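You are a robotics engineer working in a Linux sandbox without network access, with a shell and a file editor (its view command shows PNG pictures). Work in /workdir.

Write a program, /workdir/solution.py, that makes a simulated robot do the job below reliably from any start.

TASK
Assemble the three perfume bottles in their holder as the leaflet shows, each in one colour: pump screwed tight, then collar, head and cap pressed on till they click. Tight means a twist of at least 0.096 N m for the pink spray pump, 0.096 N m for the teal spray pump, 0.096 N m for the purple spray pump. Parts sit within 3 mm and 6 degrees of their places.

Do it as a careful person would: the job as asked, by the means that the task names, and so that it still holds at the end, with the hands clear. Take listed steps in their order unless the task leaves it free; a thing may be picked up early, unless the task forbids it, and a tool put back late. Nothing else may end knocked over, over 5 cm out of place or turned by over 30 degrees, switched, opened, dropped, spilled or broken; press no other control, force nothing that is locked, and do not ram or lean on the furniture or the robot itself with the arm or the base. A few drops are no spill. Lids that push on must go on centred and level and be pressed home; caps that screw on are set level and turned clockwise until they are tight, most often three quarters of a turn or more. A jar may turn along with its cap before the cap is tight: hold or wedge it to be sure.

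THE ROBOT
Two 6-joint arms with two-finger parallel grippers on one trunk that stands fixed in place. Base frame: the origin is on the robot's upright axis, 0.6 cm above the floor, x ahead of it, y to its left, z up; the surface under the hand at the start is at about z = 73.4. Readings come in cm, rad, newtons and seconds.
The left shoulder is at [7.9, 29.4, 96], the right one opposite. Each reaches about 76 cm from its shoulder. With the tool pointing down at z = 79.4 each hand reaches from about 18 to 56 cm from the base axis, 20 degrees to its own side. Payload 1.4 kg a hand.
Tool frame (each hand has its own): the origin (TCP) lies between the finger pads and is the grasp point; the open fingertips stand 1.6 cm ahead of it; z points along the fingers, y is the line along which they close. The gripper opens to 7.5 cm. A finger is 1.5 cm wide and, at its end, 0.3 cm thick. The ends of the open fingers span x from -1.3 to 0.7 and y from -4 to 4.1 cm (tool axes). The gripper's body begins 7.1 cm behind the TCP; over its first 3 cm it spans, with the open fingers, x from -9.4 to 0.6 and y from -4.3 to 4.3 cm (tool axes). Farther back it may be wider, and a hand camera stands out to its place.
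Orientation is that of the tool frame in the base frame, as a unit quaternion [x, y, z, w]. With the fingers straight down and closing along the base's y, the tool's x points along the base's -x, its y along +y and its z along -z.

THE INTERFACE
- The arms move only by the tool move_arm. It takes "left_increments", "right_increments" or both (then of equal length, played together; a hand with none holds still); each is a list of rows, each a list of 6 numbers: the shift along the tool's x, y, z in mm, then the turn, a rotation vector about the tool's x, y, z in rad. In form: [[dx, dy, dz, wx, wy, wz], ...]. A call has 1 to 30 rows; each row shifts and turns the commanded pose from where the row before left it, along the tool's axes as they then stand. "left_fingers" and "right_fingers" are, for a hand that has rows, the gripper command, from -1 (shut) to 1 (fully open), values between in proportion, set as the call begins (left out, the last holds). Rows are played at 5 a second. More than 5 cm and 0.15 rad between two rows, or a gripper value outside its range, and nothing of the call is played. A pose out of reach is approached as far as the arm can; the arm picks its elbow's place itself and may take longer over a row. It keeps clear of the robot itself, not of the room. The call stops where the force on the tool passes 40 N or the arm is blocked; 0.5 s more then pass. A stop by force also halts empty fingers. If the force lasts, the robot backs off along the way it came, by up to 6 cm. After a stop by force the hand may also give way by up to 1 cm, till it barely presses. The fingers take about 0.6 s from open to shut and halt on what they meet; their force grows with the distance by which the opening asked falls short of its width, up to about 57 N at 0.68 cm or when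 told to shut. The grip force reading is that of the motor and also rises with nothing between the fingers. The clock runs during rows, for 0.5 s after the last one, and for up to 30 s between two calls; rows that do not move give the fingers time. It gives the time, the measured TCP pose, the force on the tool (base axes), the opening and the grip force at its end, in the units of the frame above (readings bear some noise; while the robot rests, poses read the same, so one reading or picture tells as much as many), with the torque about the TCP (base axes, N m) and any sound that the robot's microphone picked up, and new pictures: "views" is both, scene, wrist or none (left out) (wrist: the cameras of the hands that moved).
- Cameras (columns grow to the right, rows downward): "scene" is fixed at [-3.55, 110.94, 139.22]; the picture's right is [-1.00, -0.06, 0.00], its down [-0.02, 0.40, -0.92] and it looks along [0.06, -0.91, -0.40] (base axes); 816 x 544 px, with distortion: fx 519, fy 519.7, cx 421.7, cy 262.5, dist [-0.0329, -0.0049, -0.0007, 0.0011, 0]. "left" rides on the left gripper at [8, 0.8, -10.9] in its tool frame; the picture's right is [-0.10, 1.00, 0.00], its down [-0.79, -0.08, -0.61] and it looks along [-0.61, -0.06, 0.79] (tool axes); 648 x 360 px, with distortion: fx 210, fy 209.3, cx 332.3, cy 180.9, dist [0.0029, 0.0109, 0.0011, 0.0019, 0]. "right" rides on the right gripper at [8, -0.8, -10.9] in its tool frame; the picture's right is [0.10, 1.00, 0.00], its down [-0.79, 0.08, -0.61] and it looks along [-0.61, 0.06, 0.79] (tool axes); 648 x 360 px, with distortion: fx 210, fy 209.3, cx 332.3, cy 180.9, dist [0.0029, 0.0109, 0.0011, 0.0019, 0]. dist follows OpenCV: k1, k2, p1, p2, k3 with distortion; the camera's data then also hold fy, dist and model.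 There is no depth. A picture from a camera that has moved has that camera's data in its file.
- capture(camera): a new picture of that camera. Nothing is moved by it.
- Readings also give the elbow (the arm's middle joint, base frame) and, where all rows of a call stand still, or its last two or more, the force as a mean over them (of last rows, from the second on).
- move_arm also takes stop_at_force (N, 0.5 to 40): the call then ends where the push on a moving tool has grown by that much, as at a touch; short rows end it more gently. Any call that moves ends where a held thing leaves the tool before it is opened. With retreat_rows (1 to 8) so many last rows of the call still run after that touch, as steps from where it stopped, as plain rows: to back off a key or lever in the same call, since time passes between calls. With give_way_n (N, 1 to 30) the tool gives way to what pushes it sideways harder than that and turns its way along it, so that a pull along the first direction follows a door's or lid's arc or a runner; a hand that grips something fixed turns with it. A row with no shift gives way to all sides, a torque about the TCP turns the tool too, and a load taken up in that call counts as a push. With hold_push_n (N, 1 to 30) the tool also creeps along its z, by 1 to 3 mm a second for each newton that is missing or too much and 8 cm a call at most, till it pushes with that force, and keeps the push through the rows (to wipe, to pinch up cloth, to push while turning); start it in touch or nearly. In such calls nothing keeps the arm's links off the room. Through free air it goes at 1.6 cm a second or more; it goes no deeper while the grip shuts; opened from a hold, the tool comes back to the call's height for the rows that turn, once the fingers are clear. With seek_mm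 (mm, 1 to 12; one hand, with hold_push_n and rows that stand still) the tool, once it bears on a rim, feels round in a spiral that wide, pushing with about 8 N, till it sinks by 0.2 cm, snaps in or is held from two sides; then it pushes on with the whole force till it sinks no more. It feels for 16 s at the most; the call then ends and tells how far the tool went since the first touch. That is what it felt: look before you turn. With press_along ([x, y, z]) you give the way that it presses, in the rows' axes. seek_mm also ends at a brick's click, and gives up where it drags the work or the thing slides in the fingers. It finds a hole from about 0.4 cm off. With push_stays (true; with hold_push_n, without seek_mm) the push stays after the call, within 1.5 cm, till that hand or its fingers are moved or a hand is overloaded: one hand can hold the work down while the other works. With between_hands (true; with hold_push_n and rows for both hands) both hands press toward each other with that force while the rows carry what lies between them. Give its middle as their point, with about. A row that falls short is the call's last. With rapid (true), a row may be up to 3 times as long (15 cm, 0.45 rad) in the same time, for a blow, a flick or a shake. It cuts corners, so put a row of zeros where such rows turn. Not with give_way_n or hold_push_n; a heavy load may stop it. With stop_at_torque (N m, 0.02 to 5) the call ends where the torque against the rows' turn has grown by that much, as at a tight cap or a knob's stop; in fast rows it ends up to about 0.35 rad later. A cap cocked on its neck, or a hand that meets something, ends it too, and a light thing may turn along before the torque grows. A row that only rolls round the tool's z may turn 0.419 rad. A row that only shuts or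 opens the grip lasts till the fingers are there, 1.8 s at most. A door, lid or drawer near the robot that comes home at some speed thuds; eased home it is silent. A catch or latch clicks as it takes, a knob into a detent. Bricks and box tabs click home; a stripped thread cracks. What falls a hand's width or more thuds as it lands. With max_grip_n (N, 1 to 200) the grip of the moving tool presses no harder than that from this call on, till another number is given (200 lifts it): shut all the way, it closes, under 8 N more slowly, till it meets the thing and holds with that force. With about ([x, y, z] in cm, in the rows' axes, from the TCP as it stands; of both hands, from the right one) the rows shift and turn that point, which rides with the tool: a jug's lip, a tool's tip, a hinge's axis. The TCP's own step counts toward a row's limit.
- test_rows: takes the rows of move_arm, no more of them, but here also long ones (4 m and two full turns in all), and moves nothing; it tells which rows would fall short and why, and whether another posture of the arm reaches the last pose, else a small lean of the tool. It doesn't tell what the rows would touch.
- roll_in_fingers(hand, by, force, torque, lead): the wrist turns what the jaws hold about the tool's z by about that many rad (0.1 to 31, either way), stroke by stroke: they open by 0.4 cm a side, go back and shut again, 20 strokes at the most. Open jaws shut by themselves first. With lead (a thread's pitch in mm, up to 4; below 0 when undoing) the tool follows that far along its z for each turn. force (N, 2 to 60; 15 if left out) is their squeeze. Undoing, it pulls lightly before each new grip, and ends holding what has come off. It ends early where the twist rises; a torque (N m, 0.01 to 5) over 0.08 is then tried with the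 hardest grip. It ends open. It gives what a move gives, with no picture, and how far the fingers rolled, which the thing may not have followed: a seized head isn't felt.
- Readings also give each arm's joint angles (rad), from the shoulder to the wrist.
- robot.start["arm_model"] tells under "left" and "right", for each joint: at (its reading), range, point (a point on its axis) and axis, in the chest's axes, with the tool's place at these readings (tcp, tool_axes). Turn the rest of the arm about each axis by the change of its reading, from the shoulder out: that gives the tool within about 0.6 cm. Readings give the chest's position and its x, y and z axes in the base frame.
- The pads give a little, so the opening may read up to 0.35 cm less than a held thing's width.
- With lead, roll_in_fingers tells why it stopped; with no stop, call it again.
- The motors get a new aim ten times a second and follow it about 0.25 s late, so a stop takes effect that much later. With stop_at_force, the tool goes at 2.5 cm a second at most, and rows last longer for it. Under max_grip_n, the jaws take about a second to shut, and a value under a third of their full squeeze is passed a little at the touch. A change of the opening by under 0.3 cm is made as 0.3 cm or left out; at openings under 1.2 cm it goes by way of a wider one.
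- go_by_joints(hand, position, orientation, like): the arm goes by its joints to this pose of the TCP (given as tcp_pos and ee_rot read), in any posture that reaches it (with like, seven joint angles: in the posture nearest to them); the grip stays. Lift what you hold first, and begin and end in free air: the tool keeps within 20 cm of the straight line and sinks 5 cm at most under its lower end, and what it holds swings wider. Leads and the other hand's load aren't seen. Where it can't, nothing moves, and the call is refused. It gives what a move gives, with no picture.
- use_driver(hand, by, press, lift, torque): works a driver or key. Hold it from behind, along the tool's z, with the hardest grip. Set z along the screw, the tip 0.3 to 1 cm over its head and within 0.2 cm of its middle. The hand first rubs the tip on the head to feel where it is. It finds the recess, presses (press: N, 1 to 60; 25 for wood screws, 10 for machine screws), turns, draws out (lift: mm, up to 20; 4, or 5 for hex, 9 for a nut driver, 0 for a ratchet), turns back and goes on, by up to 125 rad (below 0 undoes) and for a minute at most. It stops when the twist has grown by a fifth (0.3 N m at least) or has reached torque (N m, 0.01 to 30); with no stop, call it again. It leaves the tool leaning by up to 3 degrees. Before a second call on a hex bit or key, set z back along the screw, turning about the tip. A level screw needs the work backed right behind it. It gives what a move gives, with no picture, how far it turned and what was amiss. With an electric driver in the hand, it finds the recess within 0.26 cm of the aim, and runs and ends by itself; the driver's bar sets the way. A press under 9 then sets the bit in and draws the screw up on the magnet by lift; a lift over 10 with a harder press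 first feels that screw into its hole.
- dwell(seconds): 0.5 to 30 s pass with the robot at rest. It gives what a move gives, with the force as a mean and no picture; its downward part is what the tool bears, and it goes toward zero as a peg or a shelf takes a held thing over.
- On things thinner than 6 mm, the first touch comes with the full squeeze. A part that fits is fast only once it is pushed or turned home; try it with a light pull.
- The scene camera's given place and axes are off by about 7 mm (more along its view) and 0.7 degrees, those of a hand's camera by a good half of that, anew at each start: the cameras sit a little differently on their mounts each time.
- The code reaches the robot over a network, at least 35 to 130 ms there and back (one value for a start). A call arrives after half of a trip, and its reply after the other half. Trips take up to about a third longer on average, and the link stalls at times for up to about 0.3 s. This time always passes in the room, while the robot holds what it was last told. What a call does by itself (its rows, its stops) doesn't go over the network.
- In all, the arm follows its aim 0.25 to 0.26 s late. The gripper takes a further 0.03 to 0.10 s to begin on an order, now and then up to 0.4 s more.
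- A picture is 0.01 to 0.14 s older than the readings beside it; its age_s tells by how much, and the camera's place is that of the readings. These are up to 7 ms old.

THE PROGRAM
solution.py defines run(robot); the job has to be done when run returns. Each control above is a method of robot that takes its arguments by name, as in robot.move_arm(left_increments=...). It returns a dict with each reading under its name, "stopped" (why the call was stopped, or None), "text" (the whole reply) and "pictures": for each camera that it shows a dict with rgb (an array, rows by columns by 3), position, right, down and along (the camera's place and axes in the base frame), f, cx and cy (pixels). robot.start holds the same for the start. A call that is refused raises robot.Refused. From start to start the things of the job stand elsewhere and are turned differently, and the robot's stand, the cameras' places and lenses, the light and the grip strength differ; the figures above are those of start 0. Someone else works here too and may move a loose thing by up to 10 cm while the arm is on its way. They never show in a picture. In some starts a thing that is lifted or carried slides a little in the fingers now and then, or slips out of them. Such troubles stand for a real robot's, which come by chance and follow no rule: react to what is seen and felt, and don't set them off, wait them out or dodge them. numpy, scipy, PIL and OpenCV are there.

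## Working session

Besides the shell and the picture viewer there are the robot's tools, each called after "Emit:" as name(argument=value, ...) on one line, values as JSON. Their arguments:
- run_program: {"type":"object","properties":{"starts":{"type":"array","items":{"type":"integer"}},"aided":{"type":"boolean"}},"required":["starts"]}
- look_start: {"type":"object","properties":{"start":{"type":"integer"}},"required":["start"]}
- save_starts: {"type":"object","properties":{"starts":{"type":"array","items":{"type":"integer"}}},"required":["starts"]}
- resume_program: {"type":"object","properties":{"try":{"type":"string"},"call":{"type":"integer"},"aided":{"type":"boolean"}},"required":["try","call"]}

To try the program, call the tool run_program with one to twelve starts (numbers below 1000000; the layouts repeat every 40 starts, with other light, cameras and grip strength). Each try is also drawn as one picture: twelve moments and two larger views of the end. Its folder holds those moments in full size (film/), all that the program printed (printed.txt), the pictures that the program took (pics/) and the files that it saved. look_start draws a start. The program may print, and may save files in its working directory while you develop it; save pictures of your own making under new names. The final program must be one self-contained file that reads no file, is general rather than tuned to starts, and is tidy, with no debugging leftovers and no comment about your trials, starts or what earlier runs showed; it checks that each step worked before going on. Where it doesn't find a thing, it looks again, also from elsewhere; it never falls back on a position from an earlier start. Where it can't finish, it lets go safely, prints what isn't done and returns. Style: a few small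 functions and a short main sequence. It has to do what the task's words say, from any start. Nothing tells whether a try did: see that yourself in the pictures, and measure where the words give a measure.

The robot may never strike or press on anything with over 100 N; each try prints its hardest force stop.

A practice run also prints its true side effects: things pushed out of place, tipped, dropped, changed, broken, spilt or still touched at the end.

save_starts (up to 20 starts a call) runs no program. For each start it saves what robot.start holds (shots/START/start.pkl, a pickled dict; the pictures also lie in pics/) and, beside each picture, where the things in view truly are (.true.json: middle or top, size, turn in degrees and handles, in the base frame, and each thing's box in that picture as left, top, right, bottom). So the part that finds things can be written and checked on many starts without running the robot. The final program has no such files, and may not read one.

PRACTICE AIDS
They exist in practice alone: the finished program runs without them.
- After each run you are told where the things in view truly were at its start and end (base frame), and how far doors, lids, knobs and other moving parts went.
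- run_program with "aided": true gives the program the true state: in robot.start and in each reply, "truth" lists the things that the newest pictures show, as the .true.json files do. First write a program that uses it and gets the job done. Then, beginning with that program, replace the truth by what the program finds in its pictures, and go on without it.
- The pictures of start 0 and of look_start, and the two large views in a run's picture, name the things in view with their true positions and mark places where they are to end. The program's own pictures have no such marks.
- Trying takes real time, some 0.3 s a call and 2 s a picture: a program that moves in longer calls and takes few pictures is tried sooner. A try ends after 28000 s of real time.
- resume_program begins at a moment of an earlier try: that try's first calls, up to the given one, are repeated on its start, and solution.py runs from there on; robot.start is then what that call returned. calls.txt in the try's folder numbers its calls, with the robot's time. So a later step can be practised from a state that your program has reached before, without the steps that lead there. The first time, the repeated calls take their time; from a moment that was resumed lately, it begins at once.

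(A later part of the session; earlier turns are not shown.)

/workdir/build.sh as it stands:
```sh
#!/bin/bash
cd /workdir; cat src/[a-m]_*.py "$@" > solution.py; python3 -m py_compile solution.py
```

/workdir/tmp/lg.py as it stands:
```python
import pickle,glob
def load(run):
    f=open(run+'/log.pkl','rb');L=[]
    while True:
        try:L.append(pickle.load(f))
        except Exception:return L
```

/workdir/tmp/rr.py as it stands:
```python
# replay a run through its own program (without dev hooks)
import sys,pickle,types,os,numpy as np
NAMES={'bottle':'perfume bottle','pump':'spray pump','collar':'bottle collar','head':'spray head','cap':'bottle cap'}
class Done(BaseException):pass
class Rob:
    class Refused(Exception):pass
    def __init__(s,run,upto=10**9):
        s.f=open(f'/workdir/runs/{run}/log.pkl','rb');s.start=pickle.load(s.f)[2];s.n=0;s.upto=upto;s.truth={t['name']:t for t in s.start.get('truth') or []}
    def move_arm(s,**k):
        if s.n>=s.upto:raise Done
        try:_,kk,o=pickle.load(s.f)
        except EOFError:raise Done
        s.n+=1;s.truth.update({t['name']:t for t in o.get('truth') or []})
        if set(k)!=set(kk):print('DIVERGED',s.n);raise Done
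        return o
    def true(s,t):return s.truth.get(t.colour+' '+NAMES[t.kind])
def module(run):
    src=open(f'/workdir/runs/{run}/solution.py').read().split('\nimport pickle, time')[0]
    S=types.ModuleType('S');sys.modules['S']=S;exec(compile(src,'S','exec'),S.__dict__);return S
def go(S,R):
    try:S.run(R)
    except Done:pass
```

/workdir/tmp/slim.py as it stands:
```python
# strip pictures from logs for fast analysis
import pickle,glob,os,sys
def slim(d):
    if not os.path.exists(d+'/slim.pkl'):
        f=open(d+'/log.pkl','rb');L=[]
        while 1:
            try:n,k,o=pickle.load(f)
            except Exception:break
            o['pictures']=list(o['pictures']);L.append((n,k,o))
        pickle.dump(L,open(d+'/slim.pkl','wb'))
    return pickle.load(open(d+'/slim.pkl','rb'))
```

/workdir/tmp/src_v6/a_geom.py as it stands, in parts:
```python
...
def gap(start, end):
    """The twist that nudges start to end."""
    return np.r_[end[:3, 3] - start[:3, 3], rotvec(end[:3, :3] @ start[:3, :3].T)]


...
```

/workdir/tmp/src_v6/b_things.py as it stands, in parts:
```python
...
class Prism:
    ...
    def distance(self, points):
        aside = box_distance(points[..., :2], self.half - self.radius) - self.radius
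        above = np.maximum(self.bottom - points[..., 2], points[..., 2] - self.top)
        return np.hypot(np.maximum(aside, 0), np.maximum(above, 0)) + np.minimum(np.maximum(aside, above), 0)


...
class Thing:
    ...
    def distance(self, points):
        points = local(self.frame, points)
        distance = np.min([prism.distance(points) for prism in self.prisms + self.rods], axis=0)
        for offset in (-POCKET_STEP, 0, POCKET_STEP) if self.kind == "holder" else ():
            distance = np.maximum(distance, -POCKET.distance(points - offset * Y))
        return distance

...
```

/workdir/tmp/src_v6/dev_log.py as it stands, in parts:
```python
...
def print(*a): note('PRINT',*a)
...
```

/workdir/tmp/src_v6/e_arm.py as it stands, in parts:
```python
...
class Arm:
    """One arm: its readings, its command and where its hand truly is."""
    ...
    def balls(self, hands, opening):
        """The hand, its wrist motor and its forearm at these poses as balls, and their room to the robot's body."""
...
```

View /workdir/tmp/b.png

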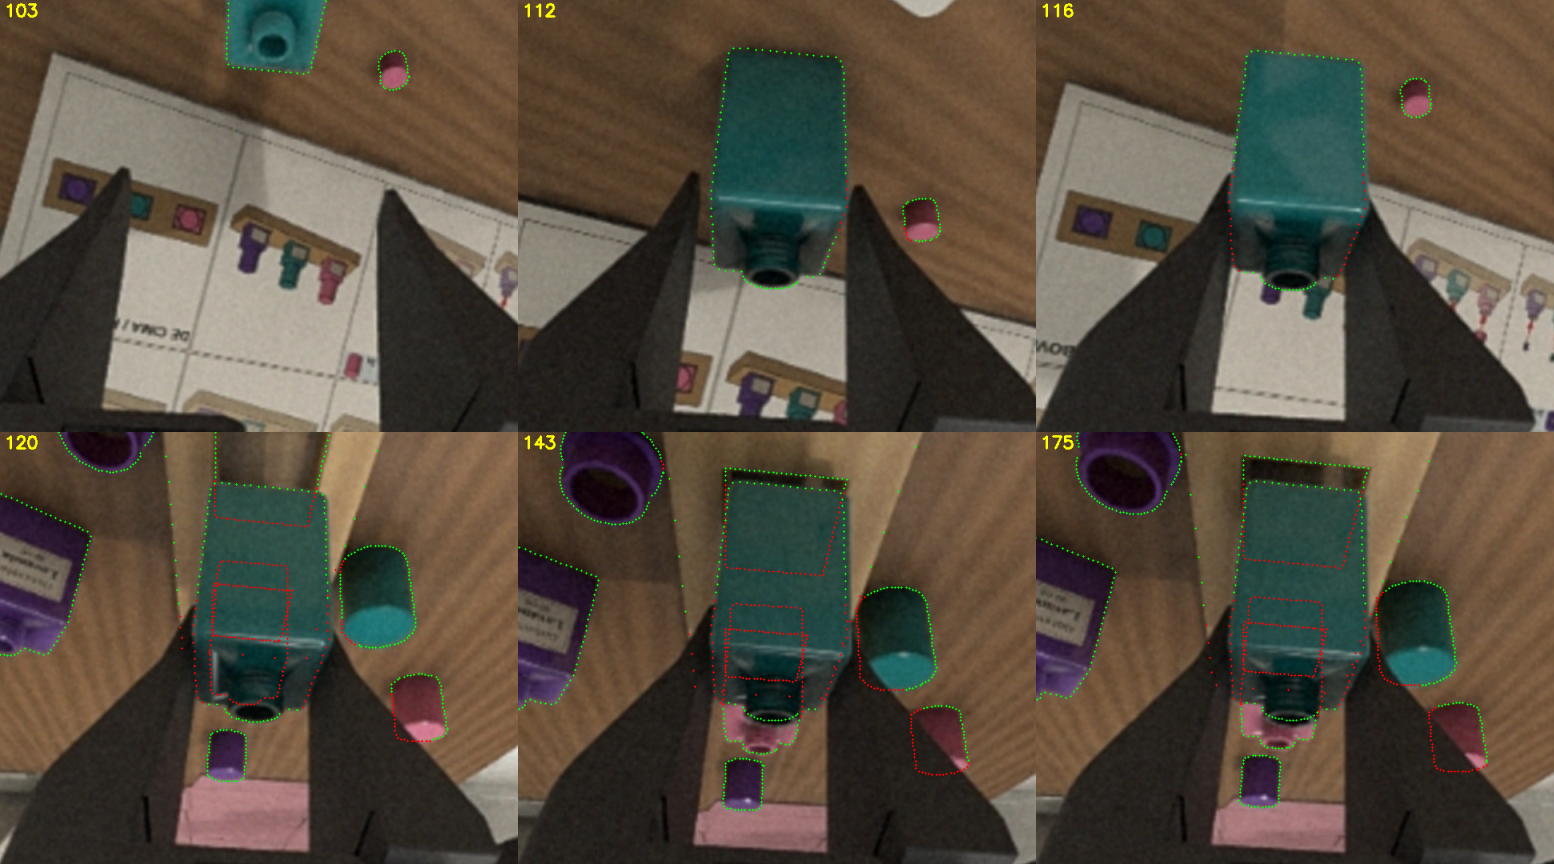

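View /workdir/tmp/c.png

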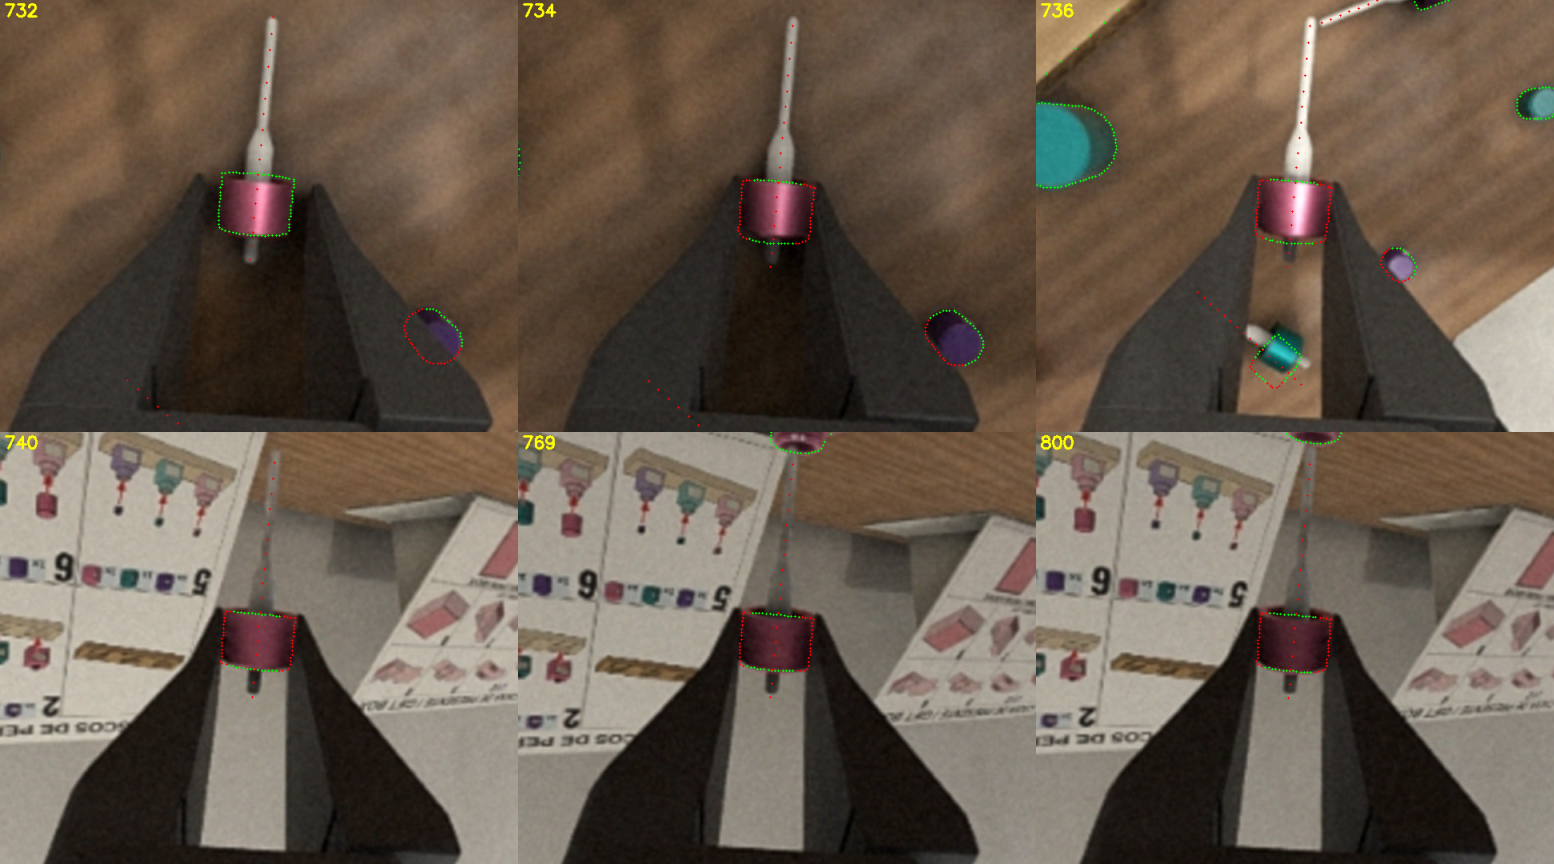

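View /workdir/tmp/a.png

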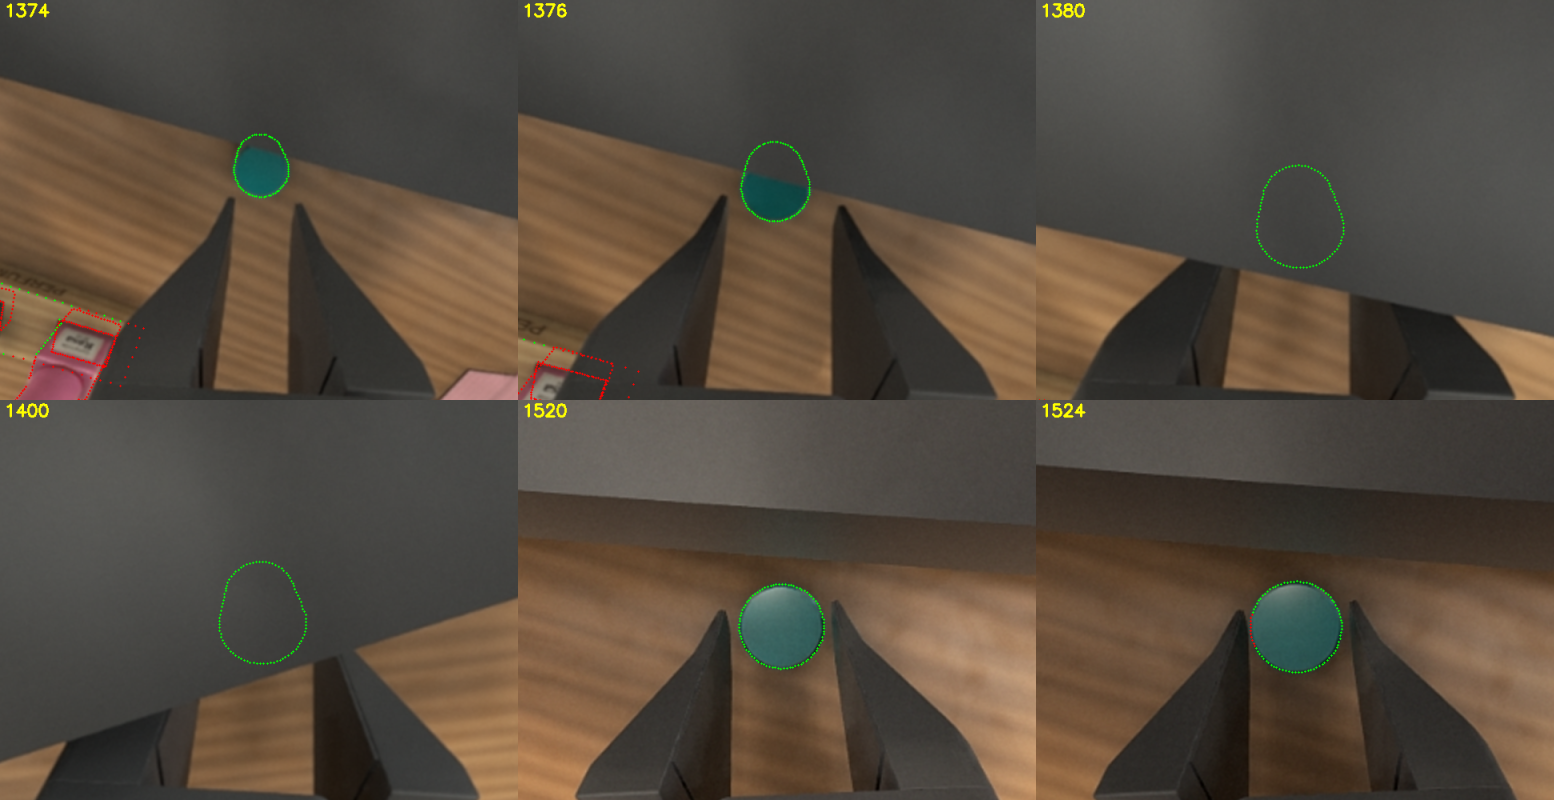

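```bash
cd /workdir/tmp && export OMP_NUM_THREADS=1 && cat > fm.py <<'E'
from rr import *
np.set_printoptions(precision=2,suppress=True,linewidth=170)
run=sys.argv[1];rng=[tuple(map(int,a.split('-'))) for a in sys.argv[2:]]
S=module(run);R=Rob(run,max(b for a,b in rng));S.print=lambda *a:None;rd=S.Arm.read
def read(a,o):
    rd(a,o)
    if any(x<=R.n<=y for x,y in rng):
        w=a.world;balls,room=a.balls(a.hand[None],a.opening)
        near=sorted((round(float((t.distance(balls[0,:,:3])-balls[0,:,3]).min()),1),str(t)) for t in w.things.values() if not t.arm)[:2]
        print(R.n,a.hand[:3,3],'lag',(S.gap(a.reading,a.command)[:3]*10).round(),'F',a.force.round(),'M',a.moment,near,'body %.1f'%room[0],'tbl %.1f'%(balls[0,:,2]-balls[0,:,3]).min())
S.Arm.read=read;go(S,R)
E
python fm.py 034_start52 121-138 158-169 585-598 1384-1394 1826-1833
```

```text
121 [47.12 -9.12  7.87] lag [ 1.  1. -1.] F [ 1.  0. -0.] M [ 0.04  0.04 -0.05] [(4.0, 'pale holder'), (5.1, 'purple collar')] body 20.0 tbl 6.2
122 [47.07 -9.14  7.49] lag [1. 1. 1.] F [-1. -0. -1.] M [ 0.01 -0.01  0.02] [(3.7, 'pale holder'), (4.8, 'purple collar')] body 20.0 tbl 5.8
123 [47.1  -9.14  7.51] lag [1. 1. 1.] F [-1.  0. -1.] M [-0.02  0.02  0.04] [(3.7, 'pale holder'), (4.8, 'purple collar')] body 20.0 tbl 5.8
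124 [47.   -9.16  7.42] lag [2. 1. 0.] F [-5. -2. -0.] M [ 0.05  0.01 -0.01] [(3.6, 'pale holder'), (4.8, 'purple collar')] body 20.0 tbl 5.7
125 [47.12 -9.11  7.3 ] lag [2. 0. 1.] F [-1. -0. -1.] M [-0.03  0.03  0.01] [(3.5, 'pale holder'), (4.6, 'purple collar')] body 20.0 tbl 5.6
126 [47.15 -9.09  6.92] lag [1. 1. 3.] F [ 3.  1. -1.] M [0.01 0.02 0.02] [(3.1, 'pale holder'), (4.3, 'purple collar')] body 19.9 tbl 5.2
127 [47.1  -9.14  6.91] lag [1. 2. 3.] F [ 7.  3. -2.] M [0.   0.05 0.04] [(3.1, 'pale holder'), (4.3, 'purple collar')] body 19.9 tbl 5.2
128 [47.1  -9.15  6.87] lag [2. 1. 2.] F [ 4.  1. -1.] M [0.   0.08 0.02] [(3.0, 'pale holder'), (4.3, 'purple collar')] body 19.9 tbl 5.1
129 [47.14 -9.13  6.81] lag [2. 1. 1.] F [1. 0. 1.] M [-0.05  0.04  0.02] [(3.0, 'pale holder'), (4.2, 'purple collar')] body 19.9 tbl 5.1
130 [47.14 -9.13  6.79] lag [ 2.  1. -1.] F [-0.  0.  2.] M [-0.05  0.06 -0.02] [(3.0, 'pale holder'), (4.2, 'purple collar')] body 19.9 tbl 5.1
131 [47.21 -9.04  6.66] lag [ 1. -1. -1.] F [-8. -3.  1.] M [-0.01 -0.11  0.04] [(2.8, 'pale holder'), (4.1, 'purple collar')] body 19.9 tbl 4.9
132 [47.25 -9.02  6.68] lag [-0. -0. -1.] F [-1. -0.  0.] M [-0.02  0.03  0.01] [(2.8, 'pale holder'), (4.1, 'purple collar')] body 19.9 tbl 5.0
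133 [47.34 -8.85  6.73] lag [-2. -2. -3.] F [0. 1. 0.] M [ 0.03 -0.13  0.03] [(2.9, 'pale holder'), (4.1, 'purple collar')] body 19.9 tbl 5.0
134 [47.08 -9.05  6.5 ] lag [-1. -2. -2.] F [-1. -2.  0.] M [ 0.06 -0.03 -0.03] [(2.7, 'pale holder'), (4.0, 'purple collar')] body 19.9 tbl 4.8
135 [47.1  -9.06  6.51] lag [-1. -2. -3.] F [-1.  0. -0.] M [ 0.02 -0.04  0.  ] [(2.7, 'pale holder'), (4.0, 'purple collar')] body 19.9 tbl 4.8
136 [47.1  -9.07  6.48] lag [-1. -2. -4.] F [-0.  1.  1.] M [-0.05  0.02  0.  ] [(2.7, 'pale holder'), (4.0, 'purple collar')] body 19.9 tbl 4.8
137 [47.1  -9.08  6.48] lag [-0. -3. -6.] F [-1. -0.  1.] M [-0.01  0.01 -0.05] [(2.7, 'pale holder'), (4.0, 'purple collar')] body 19.9 tbl 4.8
138 [47.08 -9.08  6.48] lag [2. 0. 0.] F [1. 1. 0.] M [-0.07  0.05  0.  ] [(2.6, 'pale holder'), (4.0, 'purple collar')] body 19.9 tbl 4.8
158 [47.08 -9.23  6.64] lag [2. 0. 3.] F [ 1.  2. -0.] M [-0.01  0.04 -0.05] [(2.8, 'pale holder'), (4.1, 'purple collar')] body 20.0 tbl 4.9
159 [47.16 -9.22  6.53] lag [2. 0. 3.] F [ 0.  0. -1.] M [-0.03  0.07  0.02] [(2.7, 'pale holder'), (4.0, 'purple collar')] body 20.0 tbl 4.8
160 [47.17 -9.21  6.52] lag [ 1. -0.  1.] F [2. 1. 1.] M [-0.04 -0.07  0.02] [(2.7, 'pale holder'), (4.0, 'purple collar')] body 20.0 tbl 4.8
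161 [47.18 -9.24  6.51] lag [ 1. -1. -0.] F [0. 1. 1.] M [-0.08  0.01 -0.04] [(2.7, 'pale holder'), (3.9, 'purple collar')] body 20.0 tbl 4.8
162 [47.16 -9.24  6.48] lag [ 1. -0. -2.] F [1. 0. 2.] M [-0.08  0.03 -0.03] [(2.7, 'pale holder'), (3.9, 'purple collar')] body 20.0 tbl 4.7
163 [47.16 -9.24  6.48] lag [ 1. -1. -3.] F [1. 1. 1.] M [-0.12 -0.05 -0.01] [(2.7, 'pale holder'), (3.9, 'purple collar')] body 20.0 tbl 4.7
164 [47.15 -9.23  6.46] lag [ 0. -1. -5.] F [1. 1. 4.] M [-0.13 -0.06  0.01] [(2.6, 'pale holder'), (3.9, 'purple collar')] body 19.9 tbl 4.7
165 [47.16 -9.24  6.46] lag [ 0. -1. -6.] F [2. 2. 4.] M [-0.13 -0.05 -0.01] [(2.6, 'pale holder'), (3.9, 'purple collar')] body 20.0 tbl 4.7
166 [47.1  -9.24  6.41] lag [ 0. -1. -7.] F [1. 1. 4.] M [-0.2  -0.03 -0.01] [(2.6, 'pale holder'), (3.9, 'purple collar')] body 19.9 tbl 4.7
167 [47.11 -9.24  6.38] lag [ 0. -0. -8.] F [-4. -2.  5.] M [-0.17 -0.08 -0.07] [(2.6, 'pale holder'), (3.9, 'purple collar')] body 19.9 tbl 4.7
168 [47.12 -9.23  6.39] lag [  0.  -1. -10.] F [2. 1. 6.] M [-0.26  0.05  0.01] [(2.6, 'pale holder'), (3.9, 'purple collar')] body 19.9 tbl 4.7
169 [47.12 -9.16  6.46] lag [ 0.  1. -0.] F [ 0. -1.  1.] M [-0.04 -0.05  0.01] [(2.6, 'pale holder'), (4.0, 'purple collar')] body 19.9 tbl 4.7
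585 [46.92 -8.74  6.15] lag [-1. -1.  0.] F [ 0.  1. -0.] M [0. 0. 0.] [(2.4, 'pale holder'), (3.8, 'pink bottle')] body 19.0 tbl 4.5
586 [46.91 -8.75  5.96] lag [-1. -1.  1.] F [ 2.  2. -0.] M [-0.01  0.06  0.02] [(2.2, 'pale holder'), (3.8, 'pink bottle')] body 18.9 tbl 4.3
587 [46.94 -8.76  5.85] lag [-1. -2.  0.] F [ 8.  3. -0.] M [-0.01  0.05  0.11] [(2.0, 'pale holder'), (3.7, 'pink bottle')] body 18.9 tbl 4.2
588 [46.9  -8.76  5.76] lag [-1. -1. -0.] F [ 0. -0. -1.] M [ 0.02  0.02 -0.01] [(2.0, 'pale holder'), (3.7, 'pink bottle')] body 18.9 tbl 4.1
589 [46.95 -8.77  5.59] lag [-1. -2.  0.] F [ 4.  2. -1.] M [0.01 0.04 0.01] [(1.8, 'pale holder'), (3.7, 'pink bottle')] body 19.0 tbl 3.9
590 [46.94 -8.79  5.42] lag [-1. -1.  0.] F [2. 2. 1.] M [-0.04  0.04 -0.05] [(1.6, 'pale holder'), (3.7, 'pink bottle')] body 19.0 tbl 3.7
591 [46.98 -8.79  5.3 ] lag [-2. -1.  0.] F [2. 0. 0.] M [-0.01  0.01  0.01] [(1.5, 'pale holder'), (3.7, 'pink bottle')] body 18.9 tbl 3.6
592 [46.99 -8.79  5.26] lag [-2. -1. -1.] F [1. 0. 1.] M [ 0.02 -0.02 -0.03] [(1.5, 'pale holder'), (3.7, 'pink bottle')] body 18.9 tbl 3.6
593 [46.99 -8.79  5.25] lag [-2. -1. -3.] F [0. 0. 1.] M [ 0.01 -0.05  0.  ] [(1.5, 'pale holder'), (3.7, 'pink bottle')] body 18.9 tbl 3.6
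594 [46.99 -8.79  5.24] lag [-2. -2. -4.] F [2. 1. 2.] M [ 0.   -0.01 -0.01] [(1.5, 'pale holder'), (3.6, 'pink bottle')] body 18.9 tbl 3.6
595 [46.94 -8.81  5.22] lag [-1. -1. -6.] F [2. 1. 3.] M [-0.02 -0.06  0.01] [(1.4, 'pale holder'), (3.7, 'pink bottle')] body 18.9 tbl 3.6
596 [46.95 -8.81  5.21] lag [-1. -1. -7.] F [3. 2. 4.] M [ 0.   -0.03 -0.02] [(1.4, 'pale holder'), (3.7, 'pink bottle')] body 18.9 tbl 3.5
597 [46.95 -8.82  5.19] lag [-1. -1. -8.] F [3. 1. 5.] M [ 0.   -0.05 -0.02] [(1.4, 'pale holder'), (3.7, 'pink bottle')] body 18.9 tbl 3.5
598 [46.96 -8.82  5.31] lag [2. 1. 6.] F [-1. -1. -1.] M [ 0.04 -0.05 -0.01] [(1.5, 'pale holder'), (3.7, 'pink bottle')] body 18.9 tbl 3.6
1384 [26.75  7.7   5.28] lag [ 2.  0. -1.] F [0. 1. 2.] M [0.03 0.03 0.01] [(2.0, 'pink pump'), (2.9, 'pink cap')] body 9.2 tbl 3.5
1385 [26.98  7.6   2.7 ] lag [-0.  1. -2.] F [-0.  1.  0.] M [0.03 0.03 0.03] [(0.5, 'pink pump'), (1.2, 'pink cap')] body 7.7 tbl 1.0
1386 [26.98  7.6   2.71] lag [-0.  1. -2.] F [0. 1. 0.] M [0.01 0.03 0.07] [(0.5, 'pink pump'), (1.2, 'pink cap')] body 7.7 tbl 1.0
1387 [26.99  7.59  2.68] lag [-1.  2. -8.] F [ 4. -4.  2.] M [ 0.14 -0.35 -0.03] [(0.5, 'pink pump'), (1.2, 'pink cap')] body 7.7 tbl 0.9
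1388 [26.92  7.59  2.63] lag [ -1.   3. -13.] F [1. 0. 7.] M [ 0.13 -0.56 -0.03] [(0.5, 'pink pump'), (1.1, 'pink cap')] body 7.6 tbl 0.9
1389 [26.93  7.6   2.6 ] lag [ -2.   4. -18.] F [0. 0. 9.] M [ 0.19 -0.67 -0.05] [(0.5, 'pink pump'), (1.1, 'pink cap')] body 7.6 tbl 0.9
1390 [26.99  7.57  2.58] lag [ -3.   5. -23.] F [-1.  1. 12.] M [ 0.2  -0.95 -0.06] [(0.5, 'pink pump'), (1.1, 'pink cap')] body 7.7 tbl 0.8
1391 [26.96  7.57  2.56] lag [ -4.   6. -28.] F [ 1.  0. 15.] M [ 0.25 -1.   -0.1 ] [(0.5, 'pink pump'), (1.1, 'pink cap')] body 7.6 tbl 0.8
1392 [27.01  7.56  2.54] lag [ -6.   7. -33.] F [ 2. -2. 15.] M [ 0.29 -1.08 -0.11] [(0.5, 'pink pump'), (1.1, 'pink cap')] body 7.7 tbl 0.8
1393 [27.    7.59  2.52] lag [ -7.   7. -37.] F [ 0. -2. 18.] M [ 0.34 -1.32 -0.13] [(0.5, 'pink pump'), (1.1, 'pink cap')] body 7.6 tbl 0.8
1394 [26.98  7.62  2.74] lag [ 3. -1. -4.] F [-0.  0. -1.] M [ 0.02  0.05 -0.03] [(0.5, 'pink pump'), (1.2, 'pink cap')] body 7.8 tbl 1.0
1826 [26.83  7.65  2.73] lag [-1. -0. -4.] F [ 1. -1.  3.] M [ 0.07 -0.31 -0.01] [(0.5, 'pink pump'), (1.1, 'pink cap')] body 7.7 tbl 1.0
1827 [26.77  7.62  2.72] lag [ -1.   0. -10.] F [ 2. -1.  5.] M [ 0.13 -0.54 -0.04] [(0.5, 'pink pump'), (1.1, 'pink cap')] body 7.7 tbl 1.0
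1828 [26.8   7.63  2.67] lag [ -1.   0. -16.] F [ 1. -1.  8.] M [ 0.18 -0.57  0.02] [(0.5, 'pink pump'), (1.1, 'pink cap')] body 7.7 tbl 0.9
1829 [26.87  7.58  2.62] lag [ -2.   1. -21.] F [ 2. -2.  9.] M [ 0.28 -0.78  0.01] [(0.4, 'pink pump'), (1.2, 'pink cap')] body 7.7 tbl 0.9
1830 [26.85  7.57  2.58] lag [ -3.   2. -26.] F [ 1. -0. 12.] M [ 0.27 -0.95 -0.08] [(0.4, 'pink pump'), (1.1, 'pink cap')] body 7.7 tbl 0.8
1831 [26.86  7.57  2.58] lag [ -3.   3. -31.] F [-1.  0. 15.] M [ 0.24 -1.08 -0.06] [(0.4, 'pink pump'), (1.2, 'pink cap')] body 7.7 tbl 0.8
1832 [26.8   7.55  2.55] lag [ -2.   5. -35.] F [ 3. -2. 16.] M [ 0.35 -1.22 -0.15] [(0.4, 'pink pump'), (1.1, 'pink cap')] body 7.6 tbl 0.8
1833 [26.55  7.71  2.69] lag [ 2. -2. -6.] F [ 2. -1.  1.] M [ 0.06 -0.09 -0.06] [(0.5, 'pink pump'), (0.8, 'pink cap')] body 7.6 tbl 0.9
```

```bash
cd /workdir && cat > solution.py <<'E'
def run(robot):
    o=robot.move_arm(right_increments=[[0]*6],views='both')
    for t in o['truth']:
        if 'perfume bottle' in t['name']:print(t)
E
python - <<'E'
import glob,re
for d in sorted(glob.glob('/workdir/runs/02[5-9]_*/notes.txt')+glob.glob('/workdir/runs/03*/notes.txt')):
    cur=None;L=[]
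    for l in open(d):
        if 'plan' in l or 'END' in l:
            if cur and any(4<x<20 for x in L):print(d[14:26],cur,L)
            cur=l.split('plan')[1].strip() if 'plan' in l and 'bottle' in l and 'seat' in l else None;L=[]
        if 'lower' in l:L.append(float(l.split()[4]))
E
```

```text
025_start21/ purple bottle 6.4 left seat lean 24 rel 24 w 3.36 [13.7, 2.9]
025_start25/ pink bottle 4.8 left seat lean -24 rel -24 w 4.16 [12.8, -0.9]
025_start27/ teal bottle 6.7 right seat lean 12 rel 12 w 4.16 [21.4, 20.0, 19.9, 19.4, 18.9, 18.4, 18.9, 19.6, 20.0, 19.8, 18.8, 18.6, 16.9, 18.7, 0.3]
025_start28/ teal bottle 6.5 right seat lean 24 rel 24 w 4.16 [14.0, 2.5]
025_start30/ purple bottle 5.6 left seat lean 42 rel 42 w 4.16 [12.3, 13.5, 6.5]
029_start23/ pink bottle 5.5 right seat lean 48 rel 48 w 3.36 [14.7, 0.4]
029_start26/ teal bottle 6.7 left seat lean 12 rel 12 w 4.16 [6.2]
030_start7/n pink bottle 5.7 left seat lean 42 rel 42 w 3.36 [13.6, -0.5]
032_start13/ teal bottle 6.5 right seat lean 24 rel 24 w 3.36 [13.3, 13.8, 13.4, 13.6, 13.7, 13.4, 1.1]
033_start39/ teal bottle 6.4 right seat lean 24 rel 24 w 3.36 [13.6, 14.1, 0.1]
034_start52/ teal bottle 6.4 right seat lean 24 rel 24 w 3.36 [11.8, 10.7, 11.4, 11.2, 11.2, 11.2, 10.5, 10.4, 10.7, 11.1, 9.9, 11.5, 8.3, -1.1]
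```

Emit:
resume_program(try="034_start52", call=165, aided=true)

```text
start 52: the program ran to its end; ended at 231 s after 1 calls; force stops 0; side effects: per bottle teal is still touched; picture: runs/035_start52/film.png
truly, at the start (base frame, cm): pink perfume bottle middle [58.1, 12.2, 77.8], turned -125.0 degrees; teal perfume bottle middle [58.1, -24.3, 77.8], turned 27.0 degrees; purple perfume bottle middle [57.1, -2.5, 77.8], turned -30.0 degrees; pink spray pump middle [34.7, -34.3, 75.8], turned 96.0 degrees; pink bottle collar middle [25.8, -23.6, 75.6], turned -165.0 degrees; pink spray head middle [60.0, -16.1, 75.4], turned 122.0 degrees; pink bottle cap middle [34.9, 9.7, 76.5], turned 177.0 degrees; teal spray pump middle [29.2, -2.2, 75.8], turned -96.0 degrees; teal bottle collar middle [49.1, -36.5, 75.6], turned -100.0 degrees; teal spray head middle [29.2, -19.2, 75.4], turned -151.0 degrees; teal bottle cap middle [41.0, -1.9, 76.5], turned -10.0 degrees; purple spray pump middle [37.0, -16.7, 75.8], turned -108.0 degrees; purple bottle collar middle [52.5, -9.2, 75.6], turned 113.0 degrees; purple spray head middle [27.1, -9.7, 75.4], turned 27.0 degrees; purple bottle cap middle [47.8, 21.8, 76.5], turned 27.0 degrees; pink gift box right lid wing middle [35.0, 44.1, 74.9], turned to 0.0 degrees (shut 90.0, open 0.0)
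truly, at the end (base frame, cm): pink perfume bottle middle [46.9, -0.2, 78.4], turned -91.0 degrees; teal perfume bottle middle [46.7, -9.0, 79.9], turned 88.0 degrees; purple perfume bottle middle [57.1, -2.5, 77.8], turned -30.0 degrees; pink spray pump middle [34.7, -34.3, 75.8], turned 96.0 degrees; pink bottle collar middle [25.8, -23.6, 75.6], turned -165.0 degrees; pink spray head middle [60.0, -16.1, 75.4], turned 122.0 degrees; pink bottle cap middle [34.9, 9.7, 76.5], turned 177.0 degrees; teal spray pump middle [29.2, -2.2, 75.8], turned -96.0 degrees; teal spray head middle [29.2, -19.2, 75.4], turned -151.0 degrees; teal bottle cap middle [41.0, -1.9, 76.5], turned -10.0 degrees; purple spray pump middle [37.0, -16.7, 75.8], turned -108.0 degrees; purple bottle collar middle [52.5, -9.2, 75.6], turned 113.0 degrees; purple spray head middle [27.1, -9.7, 75.4], turned 27.0 degrees; purple bottle cap middle [47.8, 21.8, 76.5], turned 27.0 degrees; pink gift box right lid wing middle [35.0, 44.1, 74.9], turned to 0.0 degrees (shut 90.0, open 0.0); pink gift box right back ear middle [34.0, 53.5, 74.9], turned to 0.0 degrees (shut 90.0, open 0.0)
truly, parts that move: pink gift box right lid wing turns from 90 (shut) to 0 (open) degrees: 0 at the start, 0 to 0 on the way, 0 at the end; pink gift box lid flap turns from 90 (shut) to 0 (open) degrees: 0 at the start, 0 to 0 on the way, 0 at the end; pink gift box right back ear turns from 90 (shut) to 0 (open) degrees: 0 at the start, 0 to 0 on the way, 0 at the end
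{'name': 'pink perfume bottle', 'centre': [46.9, -0.2, 78.4], 'size': [4.2, 3.4, 6.2], 'yaw': -91.0, 'tilt': 0, 'foot_top_z': [75.3, 81.5]}
{'name': 'teal perfume bottle', 'centre': [46.7, -9.0, 79.9], 'size': [4.2, 3.4, 6.2], 'yaw': 88.0, 'tilt': 6, 'foot_top_z': [76.6, 83.2]}
{'name': 'purple perfume bottle', 'centre': [57.1, -2.5, 77.8], 'size': [4.2, 3.4, 6.2], 'yaw': -30.0, 'tilt': 0, 'foot_top_z': [74.7, 80.9]}
```

Emit:
resume_program(try="034_start52", call=120, aided=true)

```text
start 52: the program ran to its end; ended at 192 s after 1 calls; force stops 0; side effects: per bottle teal is still touched; picture: runs/036_start52/film.png
truly, at the start (base frame, cm): pink perfume bottle middle [58.1, 12.2, 77.8], turned -125.0 degrees; teal perfume bottle middle [58.1, -24.3, 77.8], turned 27.0 degrees; purple perfume bottle middle [57.1, -2.5, 77.8], turned -30.0 degrees; pink spray pump middle [34.7, -34.3, 75.8], turned 96.0 degrees; pink bottle collar middle [25.8, -23.6, 75.6], turned -165.0 degrees; pink spray head middle [60.0, -16.1, 75.4], turned 122.0 degrees; pink bottle cap middle [34.9, 9.7, 76.5], turned 177.0 degrees; teal spray pump middle [29.2, -2.2, 75.8], turned -96.0 degrees; teal bottle collar middle [49.1, -36.5, 75.6], turned -100.0 degrees; teal spray head middle [29.2, -19.2, 75.4], turned -151.0 degrees; teal bottle cap middle [41.0, -1.9, 76.5], turned -10.0 degrees; purple spray pump middle [37.0, -16.7, 75.8], turned -108.0 degrees; purple bottle collar middle [52.5, -9.2, 75.6], turned 113.0 degrees; purple spray head middle [27.1, -9.7, 75.4], turned 27.0 degrees; purple bottle cap middle [47.8, 21.8, 76.5], turned 27.0 degrees; pink gift box right lid wing middle [35.0, 44.1, 74.9], turned to 0.0 degrees (shut 90.0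, open 0.0)
truly, at the end (base frame, cm): pink perfume bottle middle [46.9, -0.2, 78.4], turned -91.0 degrees; teal perfume bottle middle [46.8, -8.9, 82.9], turned 89.0 degrees; purple perfume bottle middle [57.1, -2.5, 77.8], turned -30.0 degrees; pink spray pump middle [34.7, -34.3, 75.8], turned 96.0 degrees; pink bottle collar middle [25.8, -23.6, 75.6], turned -165.0 degrees; pink spray head middle [60.0, -16.1, 75.4], turned 122.0 degrees; pink bottle cap middle [34.9, 9.7, 76.5], turned 177.0 degrees; teal spray pump middle [29.2, -2.2, 75.8], turned -96.0 degrees; teal spray head middle [29.2, -19.2, 75.4], turned -151.0 degrees; teal bottle cap middle [41.0, -1.9, 76.5], turned -10.0 degrees; purple spray pump middle [37.0, -16.7, 75.8], turned -108.0 degrees; purple bottle collar middle [52.5, -9.2, 75.6], turned 113.0 degrees; purple spray head middle [27.1, -9.7, 75.4], turned 27.0 degrees; purple bottle cap middle [47.8, 21.8, 76.5], turned 27.0 degrees; pink gift box right lid wing middle [35.0, 44.1, 74.9], turned to 0.0 degrees (shut 90.0, open 0.0); pink gift box right back ear middle [34.0, 53.5, 74.9], turned to 0.0 degrees (shut 90.0, open 0.0)
truly, parts that move: pink gift box right lid wing turns from 90 (shut) to 0 (open) degrees: 0 at the start, 0 to 0 on the way, 0 at the end; pink gift box lid flap turns from 90 (shut) to 0 (open) degrees: 0 at the start, 0 to 0 on the way, 0 at the end; pink gift box right back ear turns from 90 (shut) to 0 (open) degrees: 0 at the start, 0 to 0 on the way, 0 at the end
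{'name': 'pink perfume bottle', 'centre': [46.9, -0.2, 78.4], 'size': [4.2, 3.4, 6.2], 'yaw': -91.0, 'tilt': 0, 'foot_top_z': [75.3, 81.5]}
{'name': 'teal perfume bottle', 'centre': [46.8, -8.9, 82.9], 'size': [4.2, 3.4, 6.2], 'yaw': 89.0, 'tilt': 1, 'foot_top_z': [79.8, 86.1]}
{'name': 'purple perfume bottle', 'centre': [57.1, -2.5, 77.8], 'size': [4.2, 3.4, 6.2], 'yaw': -30.0, 'tilt': 0, 'foot_top_z': [74.7, 80.9]}
```

```bash
cd /workdir && ./build.sh && cat tmp/slides.py; cat tmp/btilt.py
```

```text
# sudden changes of a held part's tilt or place against the hand
from slim import *
import numpy as np,sys
from scipy.spatial.transform import Rotation
for run in sorted(sum([glob.glob('/workdir/runs/'+a) for a in sys.argv[1:]],[])):
    L=slim(run);prev={};out=[]
    for n,(_,k,o) in enumerate(L[1:],1):
        s='left' if 'left_increments' in k else 'right';R=Rotation.from_quat(o[s+'_ee_rot']);p=np.array(o[s+'_tcp_pos']);cur={}
        if o[s+'_finger_force']>10 and o[s+'_gripper_width']>.1:
            for t in o.get('truth') or []:
                if np.linalg.norm(np.array(t['centre'])-p)<6 and 'tilt' in t:
                    cur[t['name']]=(R,t['tilt'])
                    if t['name'] in prev:
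                        R0,t0=prev[t['name']];a=np.degrees((R*R0.inv()).magnitude())
                        if abs(t['tilt']-t0)-a>2.5:out.append(f"{n}:{t['name'].split()[-1]} {t0}>{t['tilt']} F{o[s+'_ft_force'][2]:.0f}")
        prev=cur
    print(run[-11:],out[:14])
from slim import *
import numpy as np,sys
for run in sorted(sum([glob.glob('/workdir/runs/'+a) for a in sys.argv[1:]],[])):
    L=slim(run);f=open(run+'/saves.pkl','rb');T={};m=0;out={}
    while 1:
        try:n,d=pickle.load(f)
        except EOFError:break
        for _,_,o in L[m:n+1]:T.update({t['name']:t for t in o.get('truth') or []})
        m=n
        for t in d['things']:
            x=T.get(t['colour']+' perfume bottle')
            if t['kind']=='bottle' and t['handled'] and t['place'][2,3]>.3:
                out.setdefault(t['colour'],[]).append(f"{np.degrees(np.arccos(min(1,t['place'][2,2]))):.0f}/{x['tilt']}"+(f"^{t['place'][2,3]-.58:.2f}" if abs(t['place'][2,3]-.58)>.12 else ''))
    for c,v in out.items():
        if any(x not in('0/0','1/0','0/1','1/1') for x in v):print(run[-2:],c,' '.join(v))
    F=np.array([np.linalg.norm(o[('left' if 'left_increments' in k else 'right')+'_ft_force']) for _,k,o in L[1:] if o['pictures']])
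    print('   F at pictures',np.percentile(F,[50,90,99,100]).round(1))
```

```bash
cd /workdir && python - <<'E'
import glob,re,collections
C=collections.defaultdict(list)
for d in sorted(glob.glob('/workdir/runs/029_*/notes.txt')+glob.glob('/workdir/runs/03*/notes.txt')):
    cur=None;L=[]
    for l in open(d):
        if 'plan' in l or 'END' in l:
            if cur and L:
                k=cur[1];rel=int(cur[-3])
                key=(k,cur[-1]) if k=='bottle' else (k,rel//20*20)
                C[key].append(len(L)-(2 if k=='pump' else 1))
            cur=l.split('plan')[1].split() if 'plan' in l and 'seat' in l else None;L=[]
        if 'lower' in l:L.append(float(l.split()[4]))
for k in sorted(C):print(k,len(C[k]),[x for x in C[k] if x])
E
```

```text
('bottle', '3.36') 50 [1, 1, 6, 2, 13]
('bottle', '4.16') 94 [1, 1, 1]
('cap', -40) 1 []
('cap', -20) 2 []
('cap', 0) 79 [2]
('cap', 20) 32 [1]
('cap', 40) 9 []
('collar', -40) 1 []
('collar', -20) 2 []
('collar', 0) 86 [2, 2, 2, 1, 1, 1, 1, 1]
('collar', 20) 31 [8, 2, 2, 1, 1, 5, 1]
('collar', 40) 8 [2]
('head', -20) 2 []
('head', 0) 72 [1]
('head', 20) 41 [2, 2, 2, 1, 1]
('head', 40) 8 [1, 1]
('pump', -80) 8 [-1, -1]
('pump', -60) 42 [1, -1, -1, -1, 1]
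('pump', 0) 2 [1]
('pump', 20) 1 [14]
('pump', 60) 93 [3, 13, 19]
```

```bash
cd /workdir/tmp && awk -F'[][]' '($2>=295 && $2<=345) || ($2>=1125 && $2<=1160)' ../runs/034_start56/notes.txt | cut -c1-140; awk -F'[][]' '($2>=300 && $2<=385)||($2>=835 && $2<=875)' ../runs/034_start57/notes.txt | cut -c1-140;  python show.py 034_start56 m 309 315 321 1134 1138 1144 && cp a.png b.png && python show.py 034_start57 m 348 352 356 361 845 850
```

```text
[301] PRINT Trying again, since the pink pump isn't where it was.
[303] SEARCH pink pump
[308]   found pink pump 0.57 [32.5   0.37  1.05] 0.0
[308] ADVANCE pink pump [32.46  0.53  1.14] up 0.03 cpu 61
[308]   plan pink pump 5.1 right seat lean -24 rel 66 w 2.06
[322] PRINT Trying again, since the right jaws shut to 2.59 cm on something 2.1 cm wide.
[324] ADVANCE teal pump [40.85 17.73  1.07] up -0.01 cpu 63
[324]   plan teal pump 5.6 left seat lean 36 rel -54 w 2.06
[343]   picked 2.02 20.7 [ 0.01 -0.02 -0.   -0.    0.    0.  ]
[1145] PRINT Trying again, since the left jaws shut to 0.0 cm on something 2.8 cm wide.
[1147] ADVANCE teal collar [60.66  3.91  0.82] up 1.00 cpu 109
[1147]   plan teal collar 4.5 left seat lean 36 rel 36 w 2.8
[1149] PRINT Trying again, since the teal collar isn't where it was.
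[1149] SEARCH teal collar
[1154]   found teal collar 0.6 [61.68  1.47  0.82] 1.0
[1154] ADVANCE purple collar [ 44.05 -17.58   0.83] up 1.00 cpu 111
[1154]   plan purple collar 6.1 right seat lean 12 rel 12 w 2.8
[326]   lower 1.3 0.1 33.7 
[352]   lower 1.0 0.6 1.1 
[359] ADVANCE pink pump [48.85 -9.93  7.08] up 1.00 cpu 56
[359]   strokes right 14 18
[361] PRINT Trying again, since the pink pump isn't where it was.
[361] SEARCH pink pump
[367]   found pink pump 0.39 [ 48.8  -10.01   6.99] 1.0
[371]   found pink pump 0.45 [ 48.81 -10.01   6.99] 1.0
[371] ADVANCE teal pump [ 53.32 -23.01   1.13] up -0.01 cpu 59
[371]   plan teal pump 6.8 right [34.19  7.11  1.25] lean 6 rel 96 w 2.06
[385]   picked 2.03 20.7 [-0.04  0.   -0.01  0.   -0.   -0.  ]
[841]   stroke True 19.4 [ 0.   -0.    5.23] 
[848] ADVANCE pink pump [ 48.8  -10.01   7.11] up 1.00 cpu 90
[848]   strokes right 14 18
[850] PRINT Trying again, since the pink pump isn't where it was.
[850] SEARCH pink pump
[856]   found pink pump 0.41 [ 48.76 -10.02   6.98] 1.0
[860]   found pink pump 0.5 [ 48.76 -10.02   6.98] 1.0
[860] ADVANCE pink pump [ 48.79 -10.02   7.1 ] up 1.00 cpu 93
[860]   strokes right 12 12
```

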